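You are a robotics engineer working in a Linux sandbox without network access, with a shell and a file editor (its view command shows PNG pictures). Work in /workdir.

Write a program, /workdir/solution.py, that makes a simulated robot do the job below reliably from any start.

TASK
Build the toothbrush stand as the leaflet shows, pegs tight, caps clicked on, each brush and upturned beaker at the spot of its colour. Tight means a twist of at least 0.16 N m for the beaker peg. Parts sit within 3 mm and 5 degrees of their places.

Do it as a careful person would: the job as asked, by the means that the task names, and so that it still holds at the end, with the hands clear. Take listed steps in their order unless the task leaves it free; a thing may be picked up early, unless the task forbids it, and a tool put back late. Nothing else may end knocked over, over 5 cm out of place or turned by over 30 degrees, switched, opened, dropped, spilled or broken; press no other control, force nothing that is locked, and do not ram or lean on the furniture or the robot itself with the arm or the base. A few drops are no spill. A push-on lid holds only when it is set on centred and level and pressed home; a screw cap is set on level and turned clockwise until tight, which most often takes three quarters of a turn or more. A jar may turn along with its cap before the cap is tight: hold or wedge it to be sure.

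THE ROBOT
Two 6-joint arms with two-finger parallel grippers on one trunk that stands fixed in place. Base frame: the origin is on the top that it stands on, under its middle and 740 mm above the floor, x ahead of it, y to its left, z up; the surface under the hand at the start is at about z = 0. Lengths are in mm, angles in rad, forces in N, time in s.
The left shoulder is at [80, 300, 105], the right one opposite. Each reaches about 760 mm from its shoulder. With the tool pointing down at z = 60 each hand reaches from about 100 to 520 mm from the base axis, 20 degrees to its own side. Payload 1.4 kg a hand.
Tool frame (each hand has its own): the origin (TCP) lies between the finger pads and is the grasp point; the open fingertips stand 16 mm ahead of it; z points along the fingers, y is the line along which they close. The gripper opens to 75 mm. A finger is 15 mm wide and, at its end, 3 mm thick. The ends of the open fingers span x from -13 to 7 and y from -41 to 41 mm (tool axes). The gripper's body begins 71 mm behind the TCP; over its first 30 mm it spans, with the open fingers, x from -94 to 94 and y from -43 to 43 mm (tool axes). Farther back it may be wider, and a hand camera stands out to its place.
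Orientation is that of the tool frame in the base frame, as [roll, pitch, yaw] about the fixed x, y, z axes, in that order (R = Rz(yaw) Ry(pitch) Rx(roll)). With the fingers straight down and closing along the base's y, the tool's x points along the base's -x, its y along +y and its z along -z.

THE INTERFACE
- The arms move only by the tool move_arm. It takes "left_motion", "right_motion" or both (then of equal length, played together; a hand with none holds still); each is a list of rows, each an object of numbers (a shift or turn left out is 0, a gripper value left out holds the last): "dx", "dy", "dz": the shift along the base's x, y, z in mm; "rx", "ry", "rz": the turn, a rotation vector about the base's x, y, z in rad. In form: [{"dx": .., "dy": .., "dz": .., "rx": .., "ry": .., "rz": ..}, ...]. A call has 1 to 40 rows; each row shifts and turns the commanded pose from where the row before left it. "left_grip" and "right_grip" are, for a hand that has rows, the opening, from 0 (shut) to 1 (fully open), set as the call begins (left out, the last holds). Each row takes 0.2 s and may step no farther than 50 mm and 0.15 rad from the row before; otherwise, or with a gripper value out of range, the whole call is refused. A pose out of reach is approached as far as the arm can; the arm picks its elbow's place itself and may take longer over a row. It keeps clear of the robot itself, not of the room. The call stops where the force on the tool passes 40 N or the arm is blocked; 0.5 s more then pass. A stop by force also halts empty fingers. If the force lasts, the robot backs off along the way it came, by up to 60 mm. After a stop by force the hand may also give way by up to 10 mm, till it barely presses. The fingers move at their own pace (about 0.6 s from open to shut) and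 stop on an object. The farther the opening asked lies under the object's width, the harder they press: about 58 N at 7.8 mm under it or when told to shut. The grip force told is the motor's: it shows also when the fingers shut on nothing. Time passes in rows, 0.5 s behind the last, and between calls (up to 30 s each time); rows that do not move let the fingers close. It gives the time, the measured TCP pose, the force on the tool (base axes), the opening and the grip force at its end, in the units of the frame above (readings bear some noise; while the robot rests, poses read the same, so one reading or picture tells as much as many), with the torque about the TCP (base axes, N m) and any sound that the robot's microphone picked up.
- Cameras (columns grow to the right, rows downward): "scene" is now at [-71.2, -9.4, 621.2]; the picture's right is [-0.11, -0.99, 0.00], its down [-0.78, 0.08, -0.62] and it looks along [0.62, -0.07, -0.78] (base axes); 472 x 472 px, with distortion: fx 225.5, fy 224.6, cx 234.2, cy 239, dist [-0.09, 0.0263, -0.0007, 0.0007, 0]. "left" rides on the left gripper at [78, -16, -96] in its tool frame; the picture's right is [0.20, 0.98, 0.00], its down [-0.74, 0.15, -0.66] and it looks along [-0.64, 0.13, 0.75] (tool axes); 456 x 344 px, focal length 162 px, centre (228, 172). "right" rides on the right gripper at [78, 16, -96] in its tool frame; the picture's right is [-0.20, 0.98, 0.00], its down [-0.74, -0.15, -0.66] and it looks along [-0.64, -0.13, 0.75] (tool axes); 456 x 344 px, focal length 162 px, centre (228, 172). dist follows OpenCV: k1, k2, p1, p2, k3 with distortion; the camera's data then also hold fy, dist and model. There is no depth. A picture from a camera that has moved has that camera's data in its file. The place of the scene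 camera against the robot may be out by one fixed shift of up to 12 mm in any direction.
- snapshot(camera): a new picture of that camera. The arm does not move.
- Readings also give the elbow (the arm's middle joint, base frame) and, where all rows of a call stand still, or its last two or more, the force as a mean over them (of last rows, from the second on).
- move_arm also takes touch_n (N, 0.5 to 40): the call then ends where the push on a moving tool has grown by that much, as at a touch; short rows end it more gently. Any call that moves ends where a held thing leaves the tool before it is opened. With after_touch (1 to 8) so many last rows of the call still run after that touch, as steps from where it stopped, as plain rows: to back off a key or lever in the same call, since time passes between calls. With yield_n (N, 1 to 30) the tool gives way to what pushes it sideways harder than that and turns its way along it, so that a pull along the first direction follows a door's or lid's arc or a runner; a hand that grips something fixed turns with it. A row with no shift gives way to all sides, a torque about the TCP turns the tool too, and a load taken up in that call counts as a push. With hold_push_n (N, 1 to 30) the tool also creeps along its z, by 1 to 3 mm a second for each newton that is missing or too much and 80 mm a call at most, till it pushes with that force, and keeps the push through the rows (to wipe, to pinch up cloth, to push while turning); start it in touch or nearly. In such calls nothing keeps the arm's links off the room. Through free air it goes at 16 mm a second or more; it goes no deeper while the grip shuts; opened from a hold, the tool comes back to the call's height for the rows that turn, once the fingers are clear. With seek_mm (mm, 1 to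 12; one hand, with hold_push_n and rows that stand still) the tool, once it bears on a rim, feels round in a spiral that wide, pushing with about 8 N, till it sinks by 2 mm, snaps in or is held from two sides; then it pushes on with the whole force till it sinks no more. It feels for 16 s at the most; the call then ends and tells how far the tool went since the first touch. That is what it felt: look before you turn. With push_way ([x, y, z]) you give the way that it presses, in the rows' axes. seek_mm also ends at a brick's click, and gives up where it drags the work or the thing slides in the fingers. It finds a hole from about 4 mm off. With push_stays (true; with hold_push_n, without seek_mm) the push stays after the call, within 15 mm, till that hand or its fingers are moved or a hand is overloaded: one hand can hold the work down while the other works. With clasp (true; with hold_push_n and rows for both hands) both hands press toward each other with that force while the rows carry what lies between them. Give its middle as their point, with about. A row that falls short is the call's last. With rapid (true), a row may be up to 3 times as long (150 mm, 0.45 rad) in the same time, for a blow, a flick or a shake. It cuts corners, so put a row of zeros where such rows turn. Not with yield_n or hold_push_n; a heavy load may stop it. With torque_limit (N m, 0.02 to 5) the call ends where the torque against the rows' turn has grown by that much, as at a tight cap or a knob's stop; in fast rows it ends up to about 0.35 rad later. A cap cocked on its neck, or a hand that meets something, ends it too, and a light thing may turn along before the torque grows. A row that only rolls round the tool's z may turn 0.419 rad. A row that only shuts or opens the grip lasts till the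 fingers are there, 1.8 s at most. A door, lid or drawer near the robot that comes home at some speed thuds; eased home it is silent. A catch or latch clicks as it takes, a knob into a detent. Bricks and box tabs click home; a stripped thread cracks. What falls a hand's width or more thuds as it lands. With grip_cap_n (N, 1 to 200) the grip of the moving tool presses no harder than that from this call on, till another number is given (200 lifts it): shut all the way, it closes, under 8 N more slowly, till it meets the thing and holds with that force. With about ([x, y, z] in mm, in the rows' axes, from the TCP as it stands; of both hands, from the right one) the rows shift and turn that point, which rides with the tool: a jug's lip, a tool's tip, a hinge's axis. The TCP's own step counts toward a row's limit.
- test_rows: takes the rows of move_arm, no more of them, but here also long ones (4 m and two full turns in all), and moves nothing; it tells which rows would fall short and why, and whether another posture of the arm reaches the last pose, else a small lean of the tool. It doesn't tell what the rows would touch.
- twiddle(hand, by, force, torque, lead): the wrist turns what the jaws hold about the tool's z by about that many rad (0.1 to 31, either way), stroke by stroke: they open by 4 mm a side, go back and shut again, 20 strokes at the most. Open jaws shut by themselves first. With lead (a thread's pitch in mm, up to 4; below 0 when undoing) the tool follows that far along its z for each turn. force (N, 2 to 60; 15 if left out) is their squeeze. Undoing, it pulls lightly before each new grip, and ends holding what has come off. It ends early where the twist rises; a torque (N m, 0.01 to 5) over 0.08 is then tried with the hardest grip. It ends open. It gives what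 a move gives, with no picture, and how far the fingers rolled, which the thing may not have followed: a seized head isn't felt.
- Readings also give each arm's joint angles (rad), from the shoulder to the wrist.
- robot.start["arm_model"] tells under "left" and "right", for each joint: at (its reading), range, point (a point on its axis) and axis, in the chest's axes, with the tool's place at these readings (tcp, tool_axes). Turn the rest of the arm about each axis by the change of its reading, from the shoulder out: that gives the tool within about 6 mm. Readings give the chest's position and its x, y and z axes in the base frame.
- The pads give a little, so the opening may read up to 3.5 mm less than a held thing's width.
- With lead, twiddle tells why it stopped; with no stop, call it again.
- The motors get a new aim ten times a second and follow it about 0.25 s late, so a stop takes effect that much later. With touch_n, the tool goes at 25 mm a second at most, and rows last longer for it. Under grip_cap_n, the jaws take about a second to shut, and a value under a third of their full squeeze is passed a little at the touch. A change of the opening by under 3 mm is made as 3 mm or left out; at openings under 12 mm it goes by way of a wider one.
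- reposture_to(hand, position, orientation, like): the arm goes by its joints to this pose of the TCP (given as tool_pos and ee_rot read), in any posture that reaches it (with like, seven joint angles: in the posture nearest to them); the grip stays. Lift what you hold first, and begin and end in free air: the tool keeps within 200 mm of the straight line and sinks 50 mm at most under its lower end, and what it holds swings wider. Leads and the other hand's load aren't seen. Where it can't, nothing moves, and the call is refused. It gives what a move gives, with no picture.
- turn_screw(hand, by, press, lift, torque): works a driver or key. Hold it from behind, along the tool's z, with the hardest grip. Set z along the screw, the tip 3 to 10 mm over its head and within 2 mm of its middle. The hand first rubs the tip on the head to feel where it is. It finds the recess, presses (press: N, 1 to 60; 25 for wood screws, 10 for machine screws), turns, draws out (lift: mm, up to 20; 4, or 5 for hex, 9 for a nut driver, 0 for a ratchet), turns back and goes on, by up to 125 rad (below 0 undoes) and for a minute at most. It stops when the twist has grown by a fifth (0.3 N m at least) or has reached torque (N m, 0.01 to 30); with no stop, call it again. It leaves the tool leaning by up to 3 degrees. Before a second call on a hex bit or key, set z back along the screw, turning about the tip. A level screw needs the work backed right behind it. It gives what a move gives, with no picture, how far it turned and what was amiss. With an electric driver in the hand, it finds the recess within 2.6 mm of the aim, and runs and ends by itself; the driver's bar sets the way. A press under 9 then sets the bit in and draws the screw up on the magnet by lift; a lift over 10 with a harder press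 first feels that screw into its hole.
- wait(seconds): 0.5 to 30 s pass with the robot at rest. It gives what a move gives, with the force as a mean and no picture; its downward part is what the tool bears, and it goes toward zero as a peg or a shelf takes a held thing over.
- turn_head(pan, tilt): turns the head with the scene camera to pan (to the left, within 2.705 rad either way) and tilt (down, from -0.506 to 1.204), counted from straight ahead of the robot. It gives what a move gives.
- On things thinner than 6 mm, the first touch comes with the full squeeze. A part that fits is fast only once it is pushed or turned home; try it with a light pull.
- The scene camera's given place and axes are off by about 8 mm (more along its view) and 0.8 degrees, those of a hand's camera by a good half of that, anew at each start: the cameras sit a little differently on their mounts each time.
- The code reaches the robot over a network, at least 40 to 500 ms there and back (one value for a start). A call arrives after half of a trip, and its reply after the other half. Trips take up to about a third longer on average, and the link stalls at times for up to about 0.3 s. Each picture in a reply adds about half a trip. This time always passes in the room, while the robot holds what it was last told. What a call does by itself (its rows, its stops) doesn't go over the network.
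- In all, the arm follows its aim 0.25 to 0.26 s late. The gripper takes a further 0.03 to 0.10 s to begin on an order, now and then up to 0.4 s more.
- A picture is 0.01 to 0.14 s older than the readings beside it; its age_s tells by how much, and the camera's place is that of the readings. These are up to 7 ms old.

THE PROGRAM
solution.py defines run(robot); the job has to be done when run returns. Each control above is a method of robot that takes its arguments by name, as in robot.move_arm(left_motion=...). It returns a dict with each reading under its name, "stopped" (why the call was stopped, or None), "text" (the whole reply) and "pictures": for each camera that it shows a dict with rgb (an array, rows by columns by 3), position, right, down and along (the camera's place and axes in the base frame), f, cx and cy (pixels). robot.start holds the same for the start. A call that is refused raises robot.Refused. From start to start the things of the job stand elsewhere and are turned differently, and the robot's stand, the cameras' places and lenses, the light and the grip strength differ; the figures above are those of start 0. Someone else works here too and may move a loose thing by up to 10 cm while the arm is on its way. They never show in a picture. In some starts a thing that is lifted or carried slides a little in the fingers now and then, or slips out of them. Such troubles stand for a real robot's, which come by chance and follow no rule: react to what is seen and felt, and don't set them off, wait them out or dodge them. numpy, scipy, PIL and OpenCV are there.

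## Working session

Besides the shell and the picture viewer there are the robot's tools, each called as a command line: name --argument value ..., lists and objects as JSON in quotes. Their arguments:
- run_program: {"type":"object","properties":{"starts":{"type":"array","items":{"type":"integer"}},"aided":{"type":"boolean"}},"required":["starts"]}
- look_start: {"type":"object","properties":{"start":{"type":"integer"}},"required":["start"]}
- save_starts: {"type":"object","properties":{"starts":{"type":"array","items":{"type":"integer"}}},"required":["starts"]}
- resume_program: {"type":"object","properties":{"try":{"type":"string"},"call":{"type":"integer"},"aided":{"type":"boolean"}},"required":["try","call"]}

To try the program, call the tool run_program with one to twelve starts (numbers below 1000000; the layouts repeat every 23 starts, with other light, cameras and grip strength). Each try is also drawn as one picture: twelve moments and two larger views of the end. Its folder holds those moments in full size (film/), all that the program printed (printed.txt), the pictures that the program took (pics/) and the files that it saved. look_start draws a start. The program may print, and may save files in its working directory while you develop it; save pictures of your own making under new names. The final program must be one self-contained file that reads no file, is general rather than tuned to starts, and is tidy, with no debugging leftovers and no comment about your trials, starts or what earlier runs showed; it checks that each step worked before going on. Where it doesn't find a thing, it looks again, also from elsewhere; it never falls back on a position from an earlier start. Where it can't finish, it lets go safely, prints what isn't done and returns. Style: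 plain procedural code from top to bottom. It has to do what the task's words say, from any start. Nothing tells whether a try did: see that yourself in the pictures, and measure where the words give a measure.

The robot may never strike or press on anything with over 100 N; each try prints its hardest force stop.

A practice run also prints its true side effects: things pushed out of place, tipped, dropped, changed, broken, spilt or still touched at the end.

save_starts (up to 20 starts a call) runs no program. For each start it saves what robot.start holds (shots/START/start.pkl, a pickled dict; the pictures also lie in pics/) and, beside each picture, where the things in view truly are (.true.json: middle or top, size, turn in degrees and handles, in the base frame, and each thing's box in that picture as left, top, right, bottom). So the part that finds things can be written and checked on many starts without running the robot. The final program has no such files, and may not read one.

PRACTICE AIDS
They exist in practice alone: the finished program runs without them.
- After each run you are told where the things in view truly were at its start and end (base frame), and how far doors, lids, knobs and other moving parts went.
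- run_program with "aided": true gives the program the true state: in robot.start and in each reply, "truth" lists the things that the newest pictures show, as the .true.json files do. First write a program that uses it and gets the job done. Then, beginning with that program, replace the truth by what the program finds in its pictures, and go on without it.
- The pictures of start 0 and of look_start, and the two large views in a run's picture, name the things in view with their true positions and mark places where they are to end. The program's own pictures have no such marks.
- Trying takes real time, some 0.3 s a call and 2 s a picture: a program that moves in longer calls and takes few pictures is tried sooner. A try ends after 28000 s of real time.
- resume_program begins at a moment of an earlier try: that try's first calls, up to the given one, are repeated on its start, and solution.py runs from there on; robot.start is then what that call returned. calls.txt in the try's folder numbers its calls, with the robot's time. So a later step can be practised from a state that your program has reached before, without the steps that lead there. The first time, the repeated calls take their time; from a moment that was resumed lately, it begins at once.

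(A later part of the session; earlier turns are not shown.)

View /workdir/v/st.png

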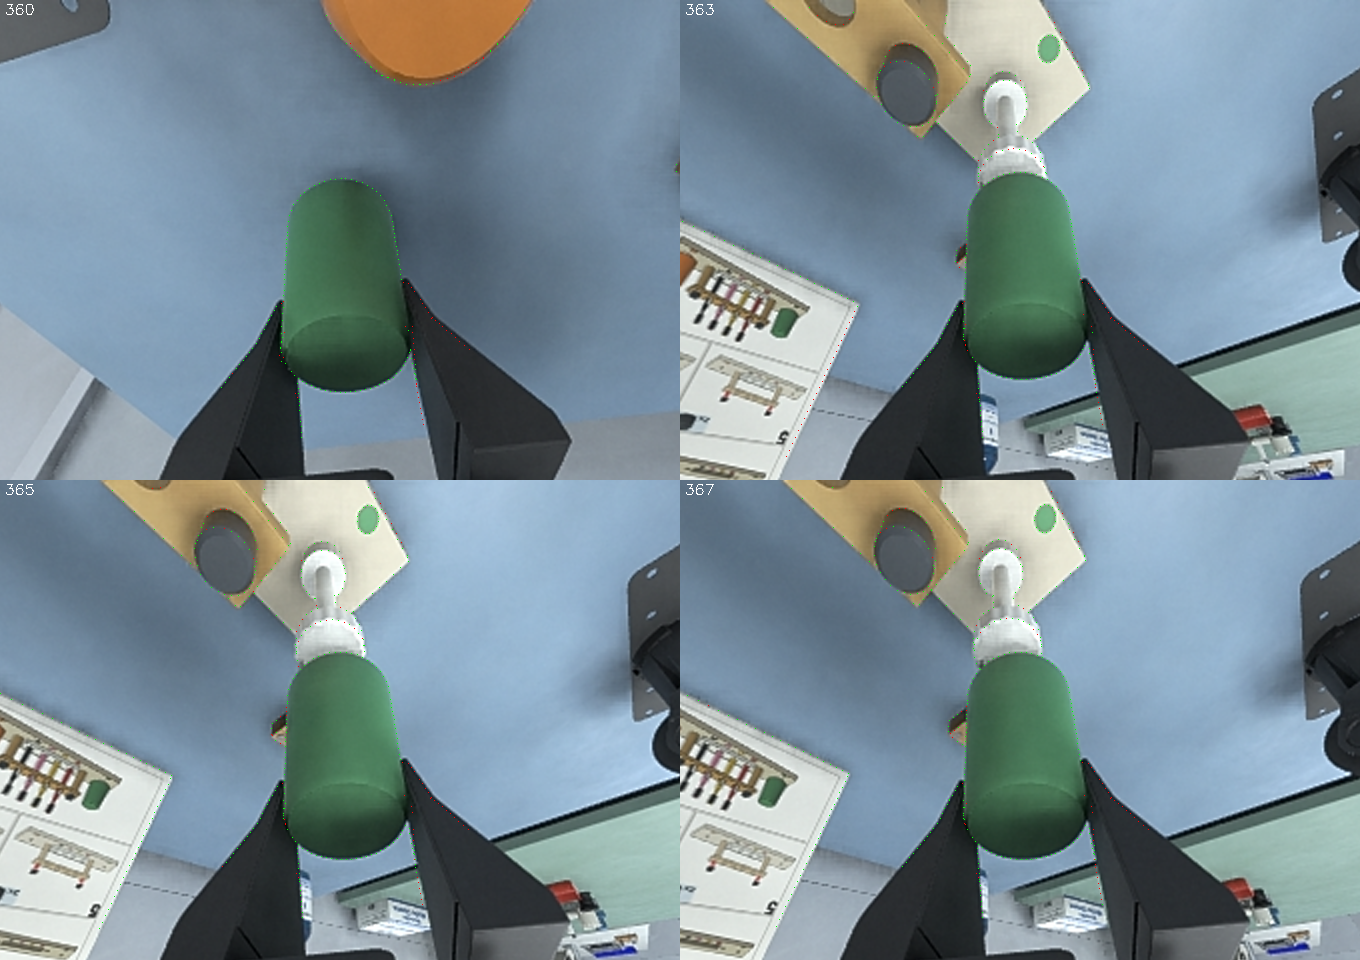

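```bash
cd /workdir/dev; cat > t25.py <<'EOF'
from st import *
v,first=restore('/workdir/runs/028_start10/st_0365.pkl')
a=S.world.arms[1];print(a.joints,S.misses(a),a.move.joint.lift)
T=S.tool_for(a,a.move.joint.lift);J=S.joints_for(a,T);print(J,S.untwist(np.linalg.inv(T)@S.true_frames(a,J)[6]))
EOF
OMP_NUM_THREADS=1 python t25.py; OMP_NUM_THREADS=1 python st.py 028_start9 774 778 780 794 crop=100,20,360,220 sc=2
```

```text
[1.08 0.38 1.04 1.32 0.04 0.04] [[11.24 18.66 95.51]] 98
[1.08 0.34 1.07 1.32 0.03 0.04] [ 0.02  0.   -0.01 -0.   -0.2  -0.  ]
  look right foot9/1 leaf10/0 hold8/1 brus8/0 brid7/0 beak10/0 beak!5/2 cap7/1
    shifted brush [-22.69 -18.62  -1.83  -0.16   0.19   0.  ]
    shifted brush [ 5.53  1.31  1.81 -0.06 -0.    0.  ]
    shifted dish [ 1.32 -0.21 -0.39  0.01  0.01 -0.  ]
  look right foot8/3 hold7/1 post9/2 post8/0 brus!5/0 brus8/3 brus6/2 brus9/2 brid7/1 dish8/0 beak9/1 beak8/1 cap6/2
    shifted cap [-0.28  1.84  0.15 -0.03  0.01  0.  ]
    shifted bridge [ 1.87  0.17 -0.12 -0.    0.    0.  ]
  look right foot8/2 hold7/1 post9/2 post9/0 brus8/1 brus7/1 brus8/2 brid7/0 dish7/1 beak8/0 beak9/1 cap6/1
    shifted brush [ -7.05  11.31 -13.48   0.16   0.02   0.03]
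    shifted cap [-0.39 -6.07 -0.89  0.05  0.01 -0.  ]
    shifted brush [12.13  3.89  3.09  0.    0.05 -0.06]
  look right foot6/1 leaf10/0 brus!2/1 brus7/3 brus8/4 brid!5/4 dish9/2 beak7/0 beak9/1 cap9/2
```

View /workdir/v/st.png

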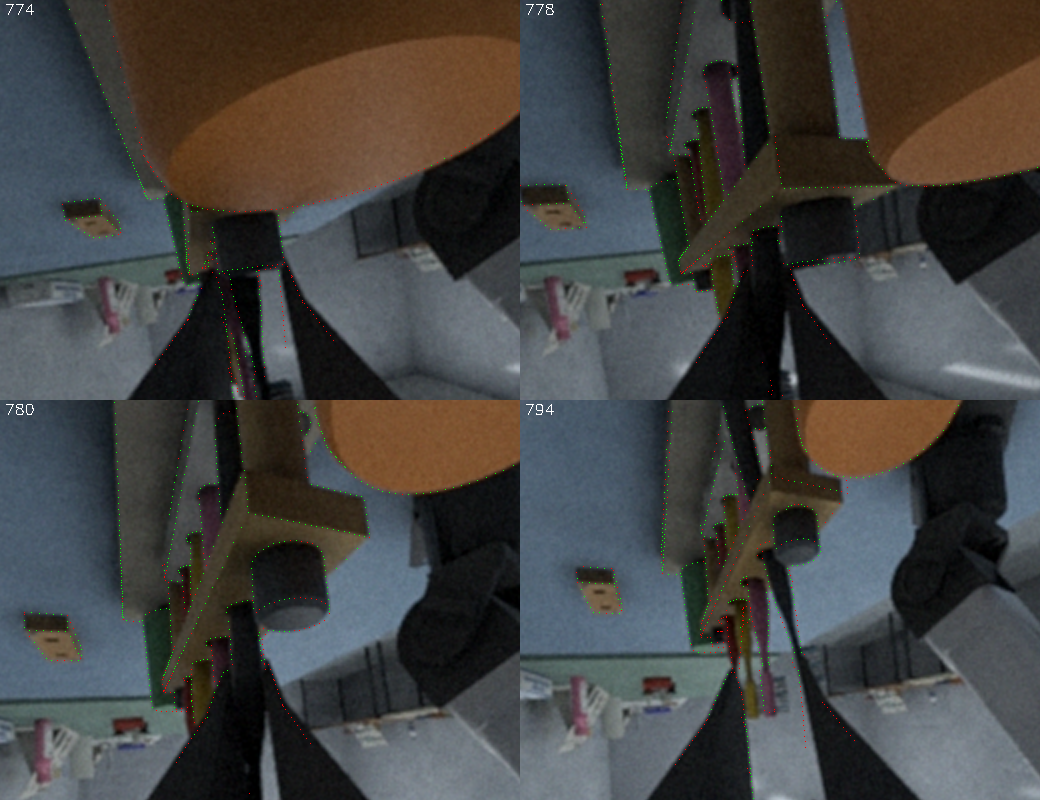

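```bash
cd /workdir; F='s/leaf[!0-9/]* //; s/rack[!0-9/]* //; s/hold[!0-9/]* //; s/brus[!0-9/]* //g; s/post[!0-9/]* //g'; grep -v "look scene\|^==" runs/028_start9/log.txt | sed "$F" | grep -B9 -A4 "slipped\|did not close" | cut -c1-150; echo ======; grep -v "look scene\|^==" runs/028_start18/log.txt | sed "$F" | grep -B12 -A22 "lies elsewhere" | cut -c1-150
```

```text
#293  look left foot8/2 peg8/2
#295  look left foot8/1 peg8/0
    reach [ 1.6  0.1 -4.3]
    reach [ 0.8  0.9 -2.8]
    reach [ 0.8  0.9 -0.4]
    gap 34.4 60.2
#303  look left foot7/1 peg8/2
    held [ 1.282  0.027 -0.955 -0.017  0.004 -0.   ] 34.4
      #304 move_arm stopped in row 7 (left hand): the held thing left the tool; the commanded pose is now the measured one ['stopped in row 7 (left ha
Setback: the peg slipped out of the fingers
move peg white left tilt 0 cost 8.3 [ 88. 101.  22.] t=615
#308  look left foot10/1 peg!8/0 peg8/1
#310  look left foot9/1 peg9/0 peg8/0
    reach [ 3.6 -0.3 -2.3]
--
      #412 move_arm None ["left hand out of reach, approached as far as the arm can: row 3 (row 3: the arm would meet the robot's body; short by 4.0 m
    reach [-4.6  1.2  8.6]
      #414 move_arm None ["left hand out of reach, approached as far as the arm can: row 1 (row 1: the arm would meet the robot's body; short by 8.0 m
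      #416 move_arm None ["left hand out of reach, approached as far as the arm can: row 3 (row 3: the arm would meet the robot's body; short by 3.0 m
    reach [-6.   2.8  4.7]
      #418 move_arm None ["left hand out of reach, approached as far as the arm can: row 1 (row 1: the arm would meet the robot's body; short by 6.0 m
      #420 move_arm None ["left hand out of reach, approached as far as the arm can: row 2 (row 2: the arm would meet the robot's body; short by 4.0 m
    reach [-5.7  4.4  4.7]
    gap 62.8 0.1
Setback: the fingers did not close on the beaker
move beaker green left tilt 38 cost 7.4 [293. 307.  32.] t=883
#426  look left foot9/2 beak9/3 beak9/0
#428  look left foot9/1 beak7/0
    reach [-0.7  1.2  0.3]
======
    reach [ 0.   0.9 -0.7]
    gap 34.8 60.0
#315  look left peg9/2
    held [ 1.068  0.104 -0.48  -0.007 -0.003  0.01 ] 34.8
#318  look left foot8/3 brid9/1 dish10/1 beak9/0 peg8/1 peg9/2 cap10/0
    held [ 1.159 -0.032 -0.757 -0.006 -0.003  0.008] 34.8
    down [ 0.2 -0.6 -0.2 10.5 -7.8  0.3] [-0.  0.  2.] t=729
#324  look left foot8/1 brid9/1 dish9/1 beak10/0 peg8/0 peg9/1 cap9/0
move peg white left tilt 0 cost 8.5 [264.  83.  20.] t=734
#327  look left foot9/1 brid9/1 dish9/0 beak10/0 peg8/0 peg8/1 cap9/1
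#329moved peg [ 149. -110.   48.] [ 149. -111.   47.]
  look left foot9/1 brid9/2 dish9/0 peg8/0 peg8/1 cap9/1
Setback: the peg lies elsewhere than thought
move peg white left tilt 0 cost 8.5 [264.  83.  20.] t=749
#333  look left foot9/1 brid9/2 dish9/0 peg7/0 peg8/1 cap9/0
#335  look left foot9/1 brid9/2 dish9/0 peg7/0 peg7/1 cap9/0
    reach [ 0.6  0.5 -4. ]
    reach [ 0.  -0.3 -3.7]
    reach [-0.8  1.  -6.4]
    reach [-0.2  1.1  6.7]
    gap 49.6 0.0
Setback: the fingers did not close on the peg
move peg white left tilt 0 cost 8.5 [264.  83.  20.] t=774
#347  look left foot9/0 brid9/1 dish9/0 beak10/0 peg9/0 peg9/0 cap9/1
#349  look left foot9/1 brid9/1 dish9/1 beak10/0 peg8/1 peg7/0 cap9/1
    reach [-0.4  1.4 -5.8]
    reach [-0.7  1.4  0.7]
    gap 34.4 59.6
#355    shifted peg [ 1.74 -2.29  0.27 -0.02 -0.02 -0.  ]
  look left foot9/1 brid8/1 dish9/0 beak10/0 peg8/0 peg6/1 cap9/0
    held [-1.675  0.208  0.476 -0.028  0.013  0.001] 34.4
#357  look left foot10/0 brid8/1 peg8/1 cap8/1
    held [-1.382  0.164  0.5   -0.029  0.009  0.004] 34.4
#359  look left foot10/1 brid8/0 peg8/0 cap7/0
    held [-1.297  0.163  0.532 -0.028  0.007  0.004] 34.4
```

```bash
cd /workdir; F='s/leaf[!0-9/]* //; s/rack[!0-9/]* //; s/hold[!0-9/]* //; s/beak[!0-9/]* //g; s/post[!0-9/]* //g; s/cap[!0-9/]* *//g'; grep -v "look scene\|^==" runs/028_start18/log.txt | sed "$F" | awk '/move brush yellow right tilt 60/,/Setback/' | cut -c1-130 | head -22;  grep -v "look scene\|^==" runs/028_start18/log.txt | sed "$F" | awk '/move brush yellow right tilt 60/,/Setback/' | cut -c1-130 | tail -9; cd dev; cat > t26.py <<'EOF'
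from st import *
run=sys.argv[1]
fs=sorted(glob.glob('/workdir/runs/%s/cp_*.pkl'%run))
for f in fs:
    W=pickle.load(open(f,'rb'))[0];foot=W['things'][0]
    print(f[-8:-4],' | '.join('%s %5.2f+-%.2f'%(t.paint[:3],S.untwist(np.linalg.inv(foot.pose)@t.pose)[5],np.sqrt(W['covariance'][t.slot,t.slot][5,5])) for t in W['things'] if t.name=='brush' and t.pose is not None))
EOF
OMP_NUM_THREADS=1 python t26.py 028_start18 | awk 'NR%4==1 || NR>14'
```

```text
move brush yellow right tilt 60 cost 8.6 [263. -45.  17.] t=1118
#495  look right brus9/1 brus9/1 brus9/0 brus9/1 beak10/1
#497  look right brus9/0 brus9/1 brus8/0 brus8/0
    reach [ 0.  -0.2  1.8]
    gap 11.1 60.0
#501  look right brus9/0 brus8/2 brus9/0 brus9/1
    held [ 1.056 -0.148  1.075 -0.008 -0.004  0.014] 11.1
#503  look right brus8/1 brid10/0 
    held [ 1.247 -0.172  1.056 -0.007 -0.007  0.014] 11.1
    watch 128 options, worth 2.26 [ 85. 149. 237.]
#506    shifted brush [-10.26  -4.91  -1.55   0.     0.05   0.01]
  look left foot9/0 brus8/1 brid9/0 dish9/0 
#507  look right brus8/1 brid9/1 
    held [ 5.471 -0.137  2.512 -0.015 -0.041  0.004] 11.1
    peck [ 0.  -1.7 85.9 -6.   1.2 -5.6] [0. 0. 2.] t=1161
#510  look left foot9/1 brus9/2 brid9/0 dish10/0 
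#511  look right foot10/1 brus8/2 brid9/1 dish10/0 
    held [ 5.222 -0.15   2.586 -0.017 -0.038  0.003] 11.1
    peck [-0.6 -1.2  8.3 -2.1  7.8 -6. ] [ 1. -0.  3.] t=1169
#514  look left foot9/0 brus9/0 brid9/0 dish9/0 
#515  look right foot10/0 brus8/0 brid8/1 dish9/1 
    held [ 5.247 -0.202  2.449 -0.027 -0.037 -0.002] 11.1
#521  look right foot10/0 brus8/1 brid7/1 dish9/1 
    held [ 5.396 -0.281  2.522 -0.041 -0.038 -0.011] 11.1
          seen [-0.5  0.3 -0. ] [-0.4 -1.4 -0.7 -1.6  9.2  4.9] [0. 0. 3.] t=1179
#525  look left foot9/1 brus9/2 brid9/0 dish9/1 
#526  look right foot9/0 brus9/2 brid9/1 dish9/2 
placed brush yellow [-1.3 -0.3 -0.8] 0.009 yaw 0.38 q 0.95 t=1186
#530  look left foot9/2 brus8/1 brid10/0 dish9/1 
placed brush yellow [-2.   0.7 -1. ] 0.006 yaw 0.36 q 0.88 t=1206
Setback: the brush does not sit right
0028 red -0.00+-0.02 | yel  0.04+-0.04 | pin  0.03+-0.02 | dar -0.06+-0.04
0180 red -0.00+-0.02 | yel  0.01+-0.03 | pin  0.03+-0.02 | dar -0.04+-0.03
0305 red -0.00+-0.01 | yel  0.00+-0.03 | pin  0.01+-0.01 | dar -0.03+-0.02
0404 red -0.02+-0.01 | yel -0.01+-0.02 | pin -0.01+-0.01 | dar -0.05+-0.01
0492 red -0.01+-0.01 | yel -0.00+-0.01 | pin  0.01+-0.00 | dar -0.04+-0.01
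0530 red -0.01+-0.01 | yel  0.36+-0.03 | pin  0.01+-0.00 | dar -0.03+-0.01
0563 red -0.02+-0.01 | yel -0.04+-0.02 | pin  0.00+-0.00 | dar -0.03+-0.01
0602 red -0.02+-0.00 | yel -0.05+-0.01 | pin  0.01+-0.02 | dar -0.03+-0.01
0646 red -0.03+-0.02 | yel -0.01+-0.02 | pin  0.04+-0.01 | dar -0.03+-0.00
0684 red  0.00+-0.01 | yel -0.09+-0.01 | pin  0.02+-0.02 | dar -0.00+-0.02
0693 red -0.03+-0.02 | yel -0.12+-0.03 | pin -0.03+-0.03 | dar -0.00+-0.03
0732 red -0.01+-0.01 | yel  0.01+-0.02 | pin  0.06+-0.01 | dar -0.01+-0.01
0769 red -0.00+-0.00 | yel -0.02+-0.02 | pin  0.07+-0.03 | dar -0.01+-0.00
```

```bash
cd /workdir; cat > v/e4.py <<'EOF'
import sys; sys.path.insert(0,'/workdir/dev')
from ed import sub
sub('c_arm','''    joints, leant = readings(tool), 0
    outward = turn(Z, np.nan_to_num(joints[..., 0]))
    for _ in range(4):
        excess = np.nan_to_num(joints[..., 3]) - HIGHEST[3] - leeway
        if not ((excess > 0) & (leant < lean)).any():
            break
        leant = np.minimum(leant + (excess > 0) * (1.2 * excess + 0.005), lean)
        joints = readings(pose_of((outward @ turn(Y, -leant) @ inv(outward) @ tool)[..., :3, :3], tool[..., :3, 3]))
''','''    joints, leant, rate = readings(tool), 0, 1.5
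    outward = turn(Z, np.nan_to_num(joints[..., 0]))
    for _ in range(3):
        bend = np.nan_to_num(joints[..., 3])
        step = np.clip(leant + (bend - HIGHEST[3] - leeway + 0.005) / rate, 0, lean) - leant
        if not step.any():
            break
        leant = leant + step
        joints = readings(pose_of((outward @ turn(Y, -leant) @ inv(outward) @ tool)[..., :3, :3], tool[..., :3, 3]))
        rate = np.clip((bend - np.nan_to_num(joints[..., 3])) / (step + 1e-9), 0.4, 5)
''')
sub('j_grasp','''    stations = [shift(z=height) @ tools[k] for height in (0, 8, joint.lift / 2, joint.lift)] \\
        + [tools[k] @ shift(z=-share * grasps.back[k]) for share in (0.5, 1)]
    joints = joints_for(arm, np.array(stations), -LEEWAY, np.array([0, 0.03, 0.07, 0.15, 0.15, 0.35])[:, None])
''','''    stations = [shift(z=height) @ tools[k] for height in (0, 8, joint.lift / 2, joint.lift)] \\
        + [tools[k] @ shift(z=-share * grasps.back[k]) for share in (0.5, 1)]
    joints = joints_for(arm, np.array(stations), -LEEWAY, np.array([0, 0.03, 0.07, 0.15, 0.15, 0.35])[:, None])
''')
sub('j_grasp','''        room = clearance(arm, joints[:, some].reshape(-1, 6), width + 2 * SPARE, ignoring=thing).reshape(6, -1)
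''','''        room = clearance(arm, joints[:, some].reshape(-1, 6), width + 2 * SPARE, ignoring=thing).reshape(6, -1)
        room[:2] = np.minimum(room[:2], clearance(arm, joints[:2, some].reshape(-1, 6), width, ignoring=thing).reshape(2, -1))
''')
sub('j_grasp','''        costs[side, max(hold - 1, 0):hold + 2, copy] += 1
''','''        costs[side, max(hold - 1, 0):hold + 2, np.arange(copy - 2, copy + 3) % thing.kind.turns] += 1
''')
sub('j_grasp','site(thing, foot.pose @ place, JOINTS[thing.name], foot)]','site(thing, foot.pose @ place, JOINTS[thing.name], foot, thing.failed)]')
sub('j_grasp','''key=(k[0],) + which, grasp=grasps.poses[which], back=grasps.back[which],
               width=''','''key=(k[0],) + which, end_key=k[:2] + (end.copies[k] * period + k[2],),
               grasp=grasps.poses[which], back=grasps.back[which],
               width=''')
sub('y_setup','missed=[], stops=[], haunts=[],','missed=[], failed=[], stops=[], haunts=[],')
sub('k_steps','''    if move.retries > 1:
        move.goal''','''    if move.retries > 1:
        move.thing.failed += [move.end_key] * (move.place is not None)
        move.goal''')
sub('j_grasp','''    raise Setback("no way to take''','''    look_closely(tasks[0][0])
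    raise Setback("no way to take''')
sub('k_steps','''        if np.abs(misses(arm) - [0, 0, lift]).max() < 12:
''','''        if norm((true_frames(arm, reach(arm, tool_for(arm, lift)))[6] - tool_now(arm))[:3, 3]) < 12:
''')
sub('k_steps','''        swoop(arm, shift(*lead) @ tool_for(arm, 0), carry(goal_of(arm.move), pivot), 2)
        lead -= 0.5 * np.clip(miss(), -3, 3)
        state(arm, "centre %s" % miss().round(1))  # dev
        check_held(arm)
        state(arm, "      seen %s" % miss().round(1))  # dev
        if norm(miss()) < 1.1 and height(arm) < 3:
            break
''','''        swoop(arm, shift(*lead) @ tool_for(arm, 0), carry(goal_of(arm.move), pivot), 2)
        lead -= 0.25 * np.clip(miss(), -3, 3)
        state(arm, "centre %s" % miss().round(1))  # dev
        check_held(arm)
        lead -= 0.2 * np.clip(miss(), -3, 3)
        state(arm, "      seen %s" % miss().round(1))  # dev
        if norm(miss()) < 1.2 and height(arm) < 3 or norm(miss()) > 8:
            break
''')
sub('k_steps','''    slide(arm, tool_for(arm, 7))
    check_held(arm)
''','''    slide(arm, tool_for(arm, 7))
    check_held(arm)
    if norm(miss()) > 8:
        raise Setback("the %s is not in its place" % arm.held.name)
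''')
sub('k_steps','doubt_of(pose, 1 + joint.play[0], 0.7, 0.008','doubt_of(pose, 1 + joint.play[0], 0.3 if joint.deep else 0.7, 0.008')
sub('k_steps','doubt_of(thing.pose, 1, 0.5, 0.015, 0.05,','doubt_of(thing.pose, 1, 0, 0.015, 0.05,')
sub('f_find','''        return adjoint(inv(thing.pose)) * [4, 0.3, 4, 0.02, 0.12, 0.02]
    return doubt_of(thing.pose, 4, 0.5, 0.02,''','''        return with_spin(adjoint(inv(thing.pose)) * [4, 0.3, 4, 0.02, 0.12, 0.02], 0.2 * (thing.name == "brush"))
    return doubt_of(thing.pose, 4, 0.5 * (not thing.engaged), 0.02,''')
sub('k_steps','''    return norm(miss[:2]) < sideways and abs(miss[Z]) < 3.5 and lean < 0.085 and turned < yaw
''','''    if thing.name == "brush" and lean < 0.02:
        sideways = max(sideways, 3)
    return norm(miss[:2]) < sideways and abs(miss[Z]) < 4.5 and lean < 0.085 and turned < yaw
''')
sub('k_steps','''to within some mm and rad."""''','''to within some mm and rad.

    A brush that stands straight is kept near enough by its holes.
    """''')
sub('k_steps','limits = (2.1, 0.25)','limits = (2.1, 0.16)')
EOF
python v/e4.py; cd dev; OMP_NUM_THREADS=1 python t25.py; OMP_NUM_THREADS=1 python t22.py 10 1 | tail -32 | head -8;  (OMP_NUM_THREADS=1 timeout 560 python t8.py 10,17,19,0,7,1 3 > ../v/t8a.txt 2>&1 &  OMP_NUM_THREADS=1 timeout 560 python t8.py 9,15,22,8,13 3 > ../v/t8b.txt 2>&1; wait); cat ../v/t8a.txt ../v/t8b.txt
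```

```text
[1.08 0.38 1.04 1.32 0.04 0.04] [[11.24 18.66 95.51]] 98
[1.08 0.48 0.85 1.5  0.03 0.04] [ 0.02  0.   -0.01 -0.   -0.1  -0.  ]
24 16 40.0
[[ 0.12 -0.33  2.09  1.38  0.01  0.65]
 [ 0.12 -0.33  2.06  1.41  0.01  0.65]
 [ 0.12 -0.33  2.04  1.43  0.01  0.65]
 [ 0.12 -0.38  2.02  1.44  0.01  0.65]
 [ 0.12 -0.36  2.03  1.44  0.01  0.65]
 [ 0.12 -0.47  2.    1.44  0.01  0.65]]
[1.38 1.41 1.43 1.47 1.46 1.53]
10 56s  | dish l15:8 | post l0:6 l30:6 | brid r0:7 | cap r0:7 r0:7 | peg l68:18 r0:8(4.3) r-52:15 r0:8(4.1) | beak r7:7 r22:8 | brus r60:9 r52:9 r68:12 r45:13
17 60s  | dish r-15:7 | post l0:6 l30:6 | brid r22:7 | cap l0:7 r-7:7 | peg l-98:21 l52:14 r0:8(4.5) l-45:15 r0:8(4.2) | beak r7:7 r22:8 | brus r52:9 r45:10 NOROUTE3 r68:11 r68:10
19 63s  | dish l0:7 | post l0:6 l30:6 | brid r0:7 | cap l-7:7 r-15:8 | peg l60:15 r0:8(4.1) l60:14 r0:8(4.3) | beak r7:7 r-15:15 l45:9 | brus r52:9 r45:10 NOROUTE3 r68:11 r68:10
0 56s  | dish l0:7 | post l0:6 l22:6 | brid r0:7 | cap r0:7 l0:7 | peg l-52:17 l0:8(4.2) l52:15 r0:8(4.2) | beak r7:7 r22:8 | brus r60:9 r52:9 r52:10 r52:9
missing peg
Traceback (most recent call last):
  File "/workdir/dev/t8.py", line 16, in <module>
    mv=m.choose(T);a=mv.arm;t=mv.thing;o+=' %s%.0f:%.0f'%(a.side[0],np.degrees(mv.tilt),mv.cost)
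  File "/tmp/sol_cat.py", line 1530, in choose
    look_closely(tasks[0][0])
    ~~~~~~~~~~~~^^^^^^^^^^^^^
  File "/tmp/sol_cat.py", line 1296, in look_closely
    if look_from(options) and convincing(thing.sighting):
       ~~~~~~~~~^^^^^^^^^
  File "/tmp/sol_cat.py", line 1281, in look_from
    go(arm, joints)
    ~~^^^^^^^^^^^^^
  File "/tmp/sol_cat.py", line 1104, in go
    drive(arm, goal, gap)
    ~~~~~^^^^^^^^^^^^^^^^
  File "/tmp/sol_cat.py", line 1089, in drive
    if not glide(arm, np.concatenate(legs), gap):
           ~~~~~^^^^^^^^^^^^^^^^^^^^^^^^^^^^^^^^
  File "/tmp/sol_cat.py", line 1072, in glide
    done = send(arm, aims + aims[-1:] * 2, gap, **options)
  File "/tmp/sol_cat.py", line 1052, in send
    reply = world.robot.move_arm(**options)
            ^^^^^^^^^^^^^^^^^^^^
AttributeError: 'types.SimpleNamespace' object has no attribute 'move_arm'
9 72s  | dish l-7:7 | post l0:6 l15:6 | brid l0:7 | cap l0:7 l0:7 | peg l75:15 l0:8(4.2) l112:21 l68:15 l0:8(4.2) | beak l-30:8 l52:9 | brus r60:9 r52:11 l30:33 r68:12 r22:16 r68:10
15 91s  | dish l-15:7 | post l0:6 l0:6 | brid l0:7 | cap l0:7 l-7:7 | peg l-52:15 l0:8(4.2) l-45:15 l0:8(4.2) | beak l-30:7 NOROUTE2 l-30:8 | brus r60:9 r52:11 l30:33 r68:11 r22:16 r60:10
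22 81s  | dish l0:7 | post l0:6 l0:6 | brid l0:7 | cap l0:7 l0:7 | peg l-45:15 l0:8(4.3) l-112:22 l60:14 l0:8(4.2) | beak l-30:8 l-30:8 | brus r60:9 r52:12 l30:33 r68:12 r22:16 r60:10
8 58s  | dish r-15:7 | post l0:6 l22:6 | brid r0:7 | cap l0:7 r22:8 | peg l60:15 r0:8(4.3) l52:15 l0:8(4.0) | beak r-15:7 r-30:8 | brus r60:9 r52:9 r52:10 r52:9
13 52s  | dish r7:9 | post l0:6 l22:6 | brid r0:7 | cap l0:7 r-15:8 | peg l68:15 r0:8(4.2) l-45:15 l0:8(4.2) | beak r-30:8 r-15:8 | brus r60:9 r52:9 r52:10 r52:9
```

```bash
cd /workdir; ls; wc -l src/*.py; ls runs | tail -12; cat dev/build.py
```

```text
dev
pics
runs
shots
solution.py
src
start0
v
   117 src/a_geometry.py
   128 src/b_parts.py
   122 src/c_arm.py
   126 src/d_filter.py
   233 src/e_vision.py
   141 src/f_find.py
   113 src/g_plan.py
   183 src/h_move.py
   240 src/i_survey.py
   128 src/j_grasp.py
   496 src/k_steps.py
    31 src/y_setup.py
    13 src/z_run.py
  2071 total
026_start1
026_start2
026_start4
026_start6
027_start1
027_start3
027_start5
027_start8
028_start10
028_start12
028_start18
028_start9
"""build.py final | build.py [resume=path] [exp=file] [report] [limit=N]"""
import sys,glob,re
src=''.join(open(f).read() for f in sorted(glob.glob('/workdir/src/*.py')))
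A=dict((a.split('=')+[1])[:2] for a in sys.argv[1:])
if 'final' in A:
    src=''.join(l for l in src.splitlines(True) if not l.rstrip().endswith('# dev'));src=re.sub(r'\n{4,}','\n\n\n',src)
else:
    src+=open('/workdir/dev/tail.py').read()+'\nRESUME=%r\nREPORT=%r\nKEEP=%r\nLIMIT=%s\nSETBACKS=%s\n'%(A.get('resume') and '/workdir/'+A['resume'],'report' in A,'nokeep' not in A,A.get('limit',999),A.get('setbacks',3))
    if 'exp' in A: src+=open('/workdir/dev/'+A['exp']).read()
compile(src,'solution.py','exec');open('/workdir/solution.py','w').write(src)
```

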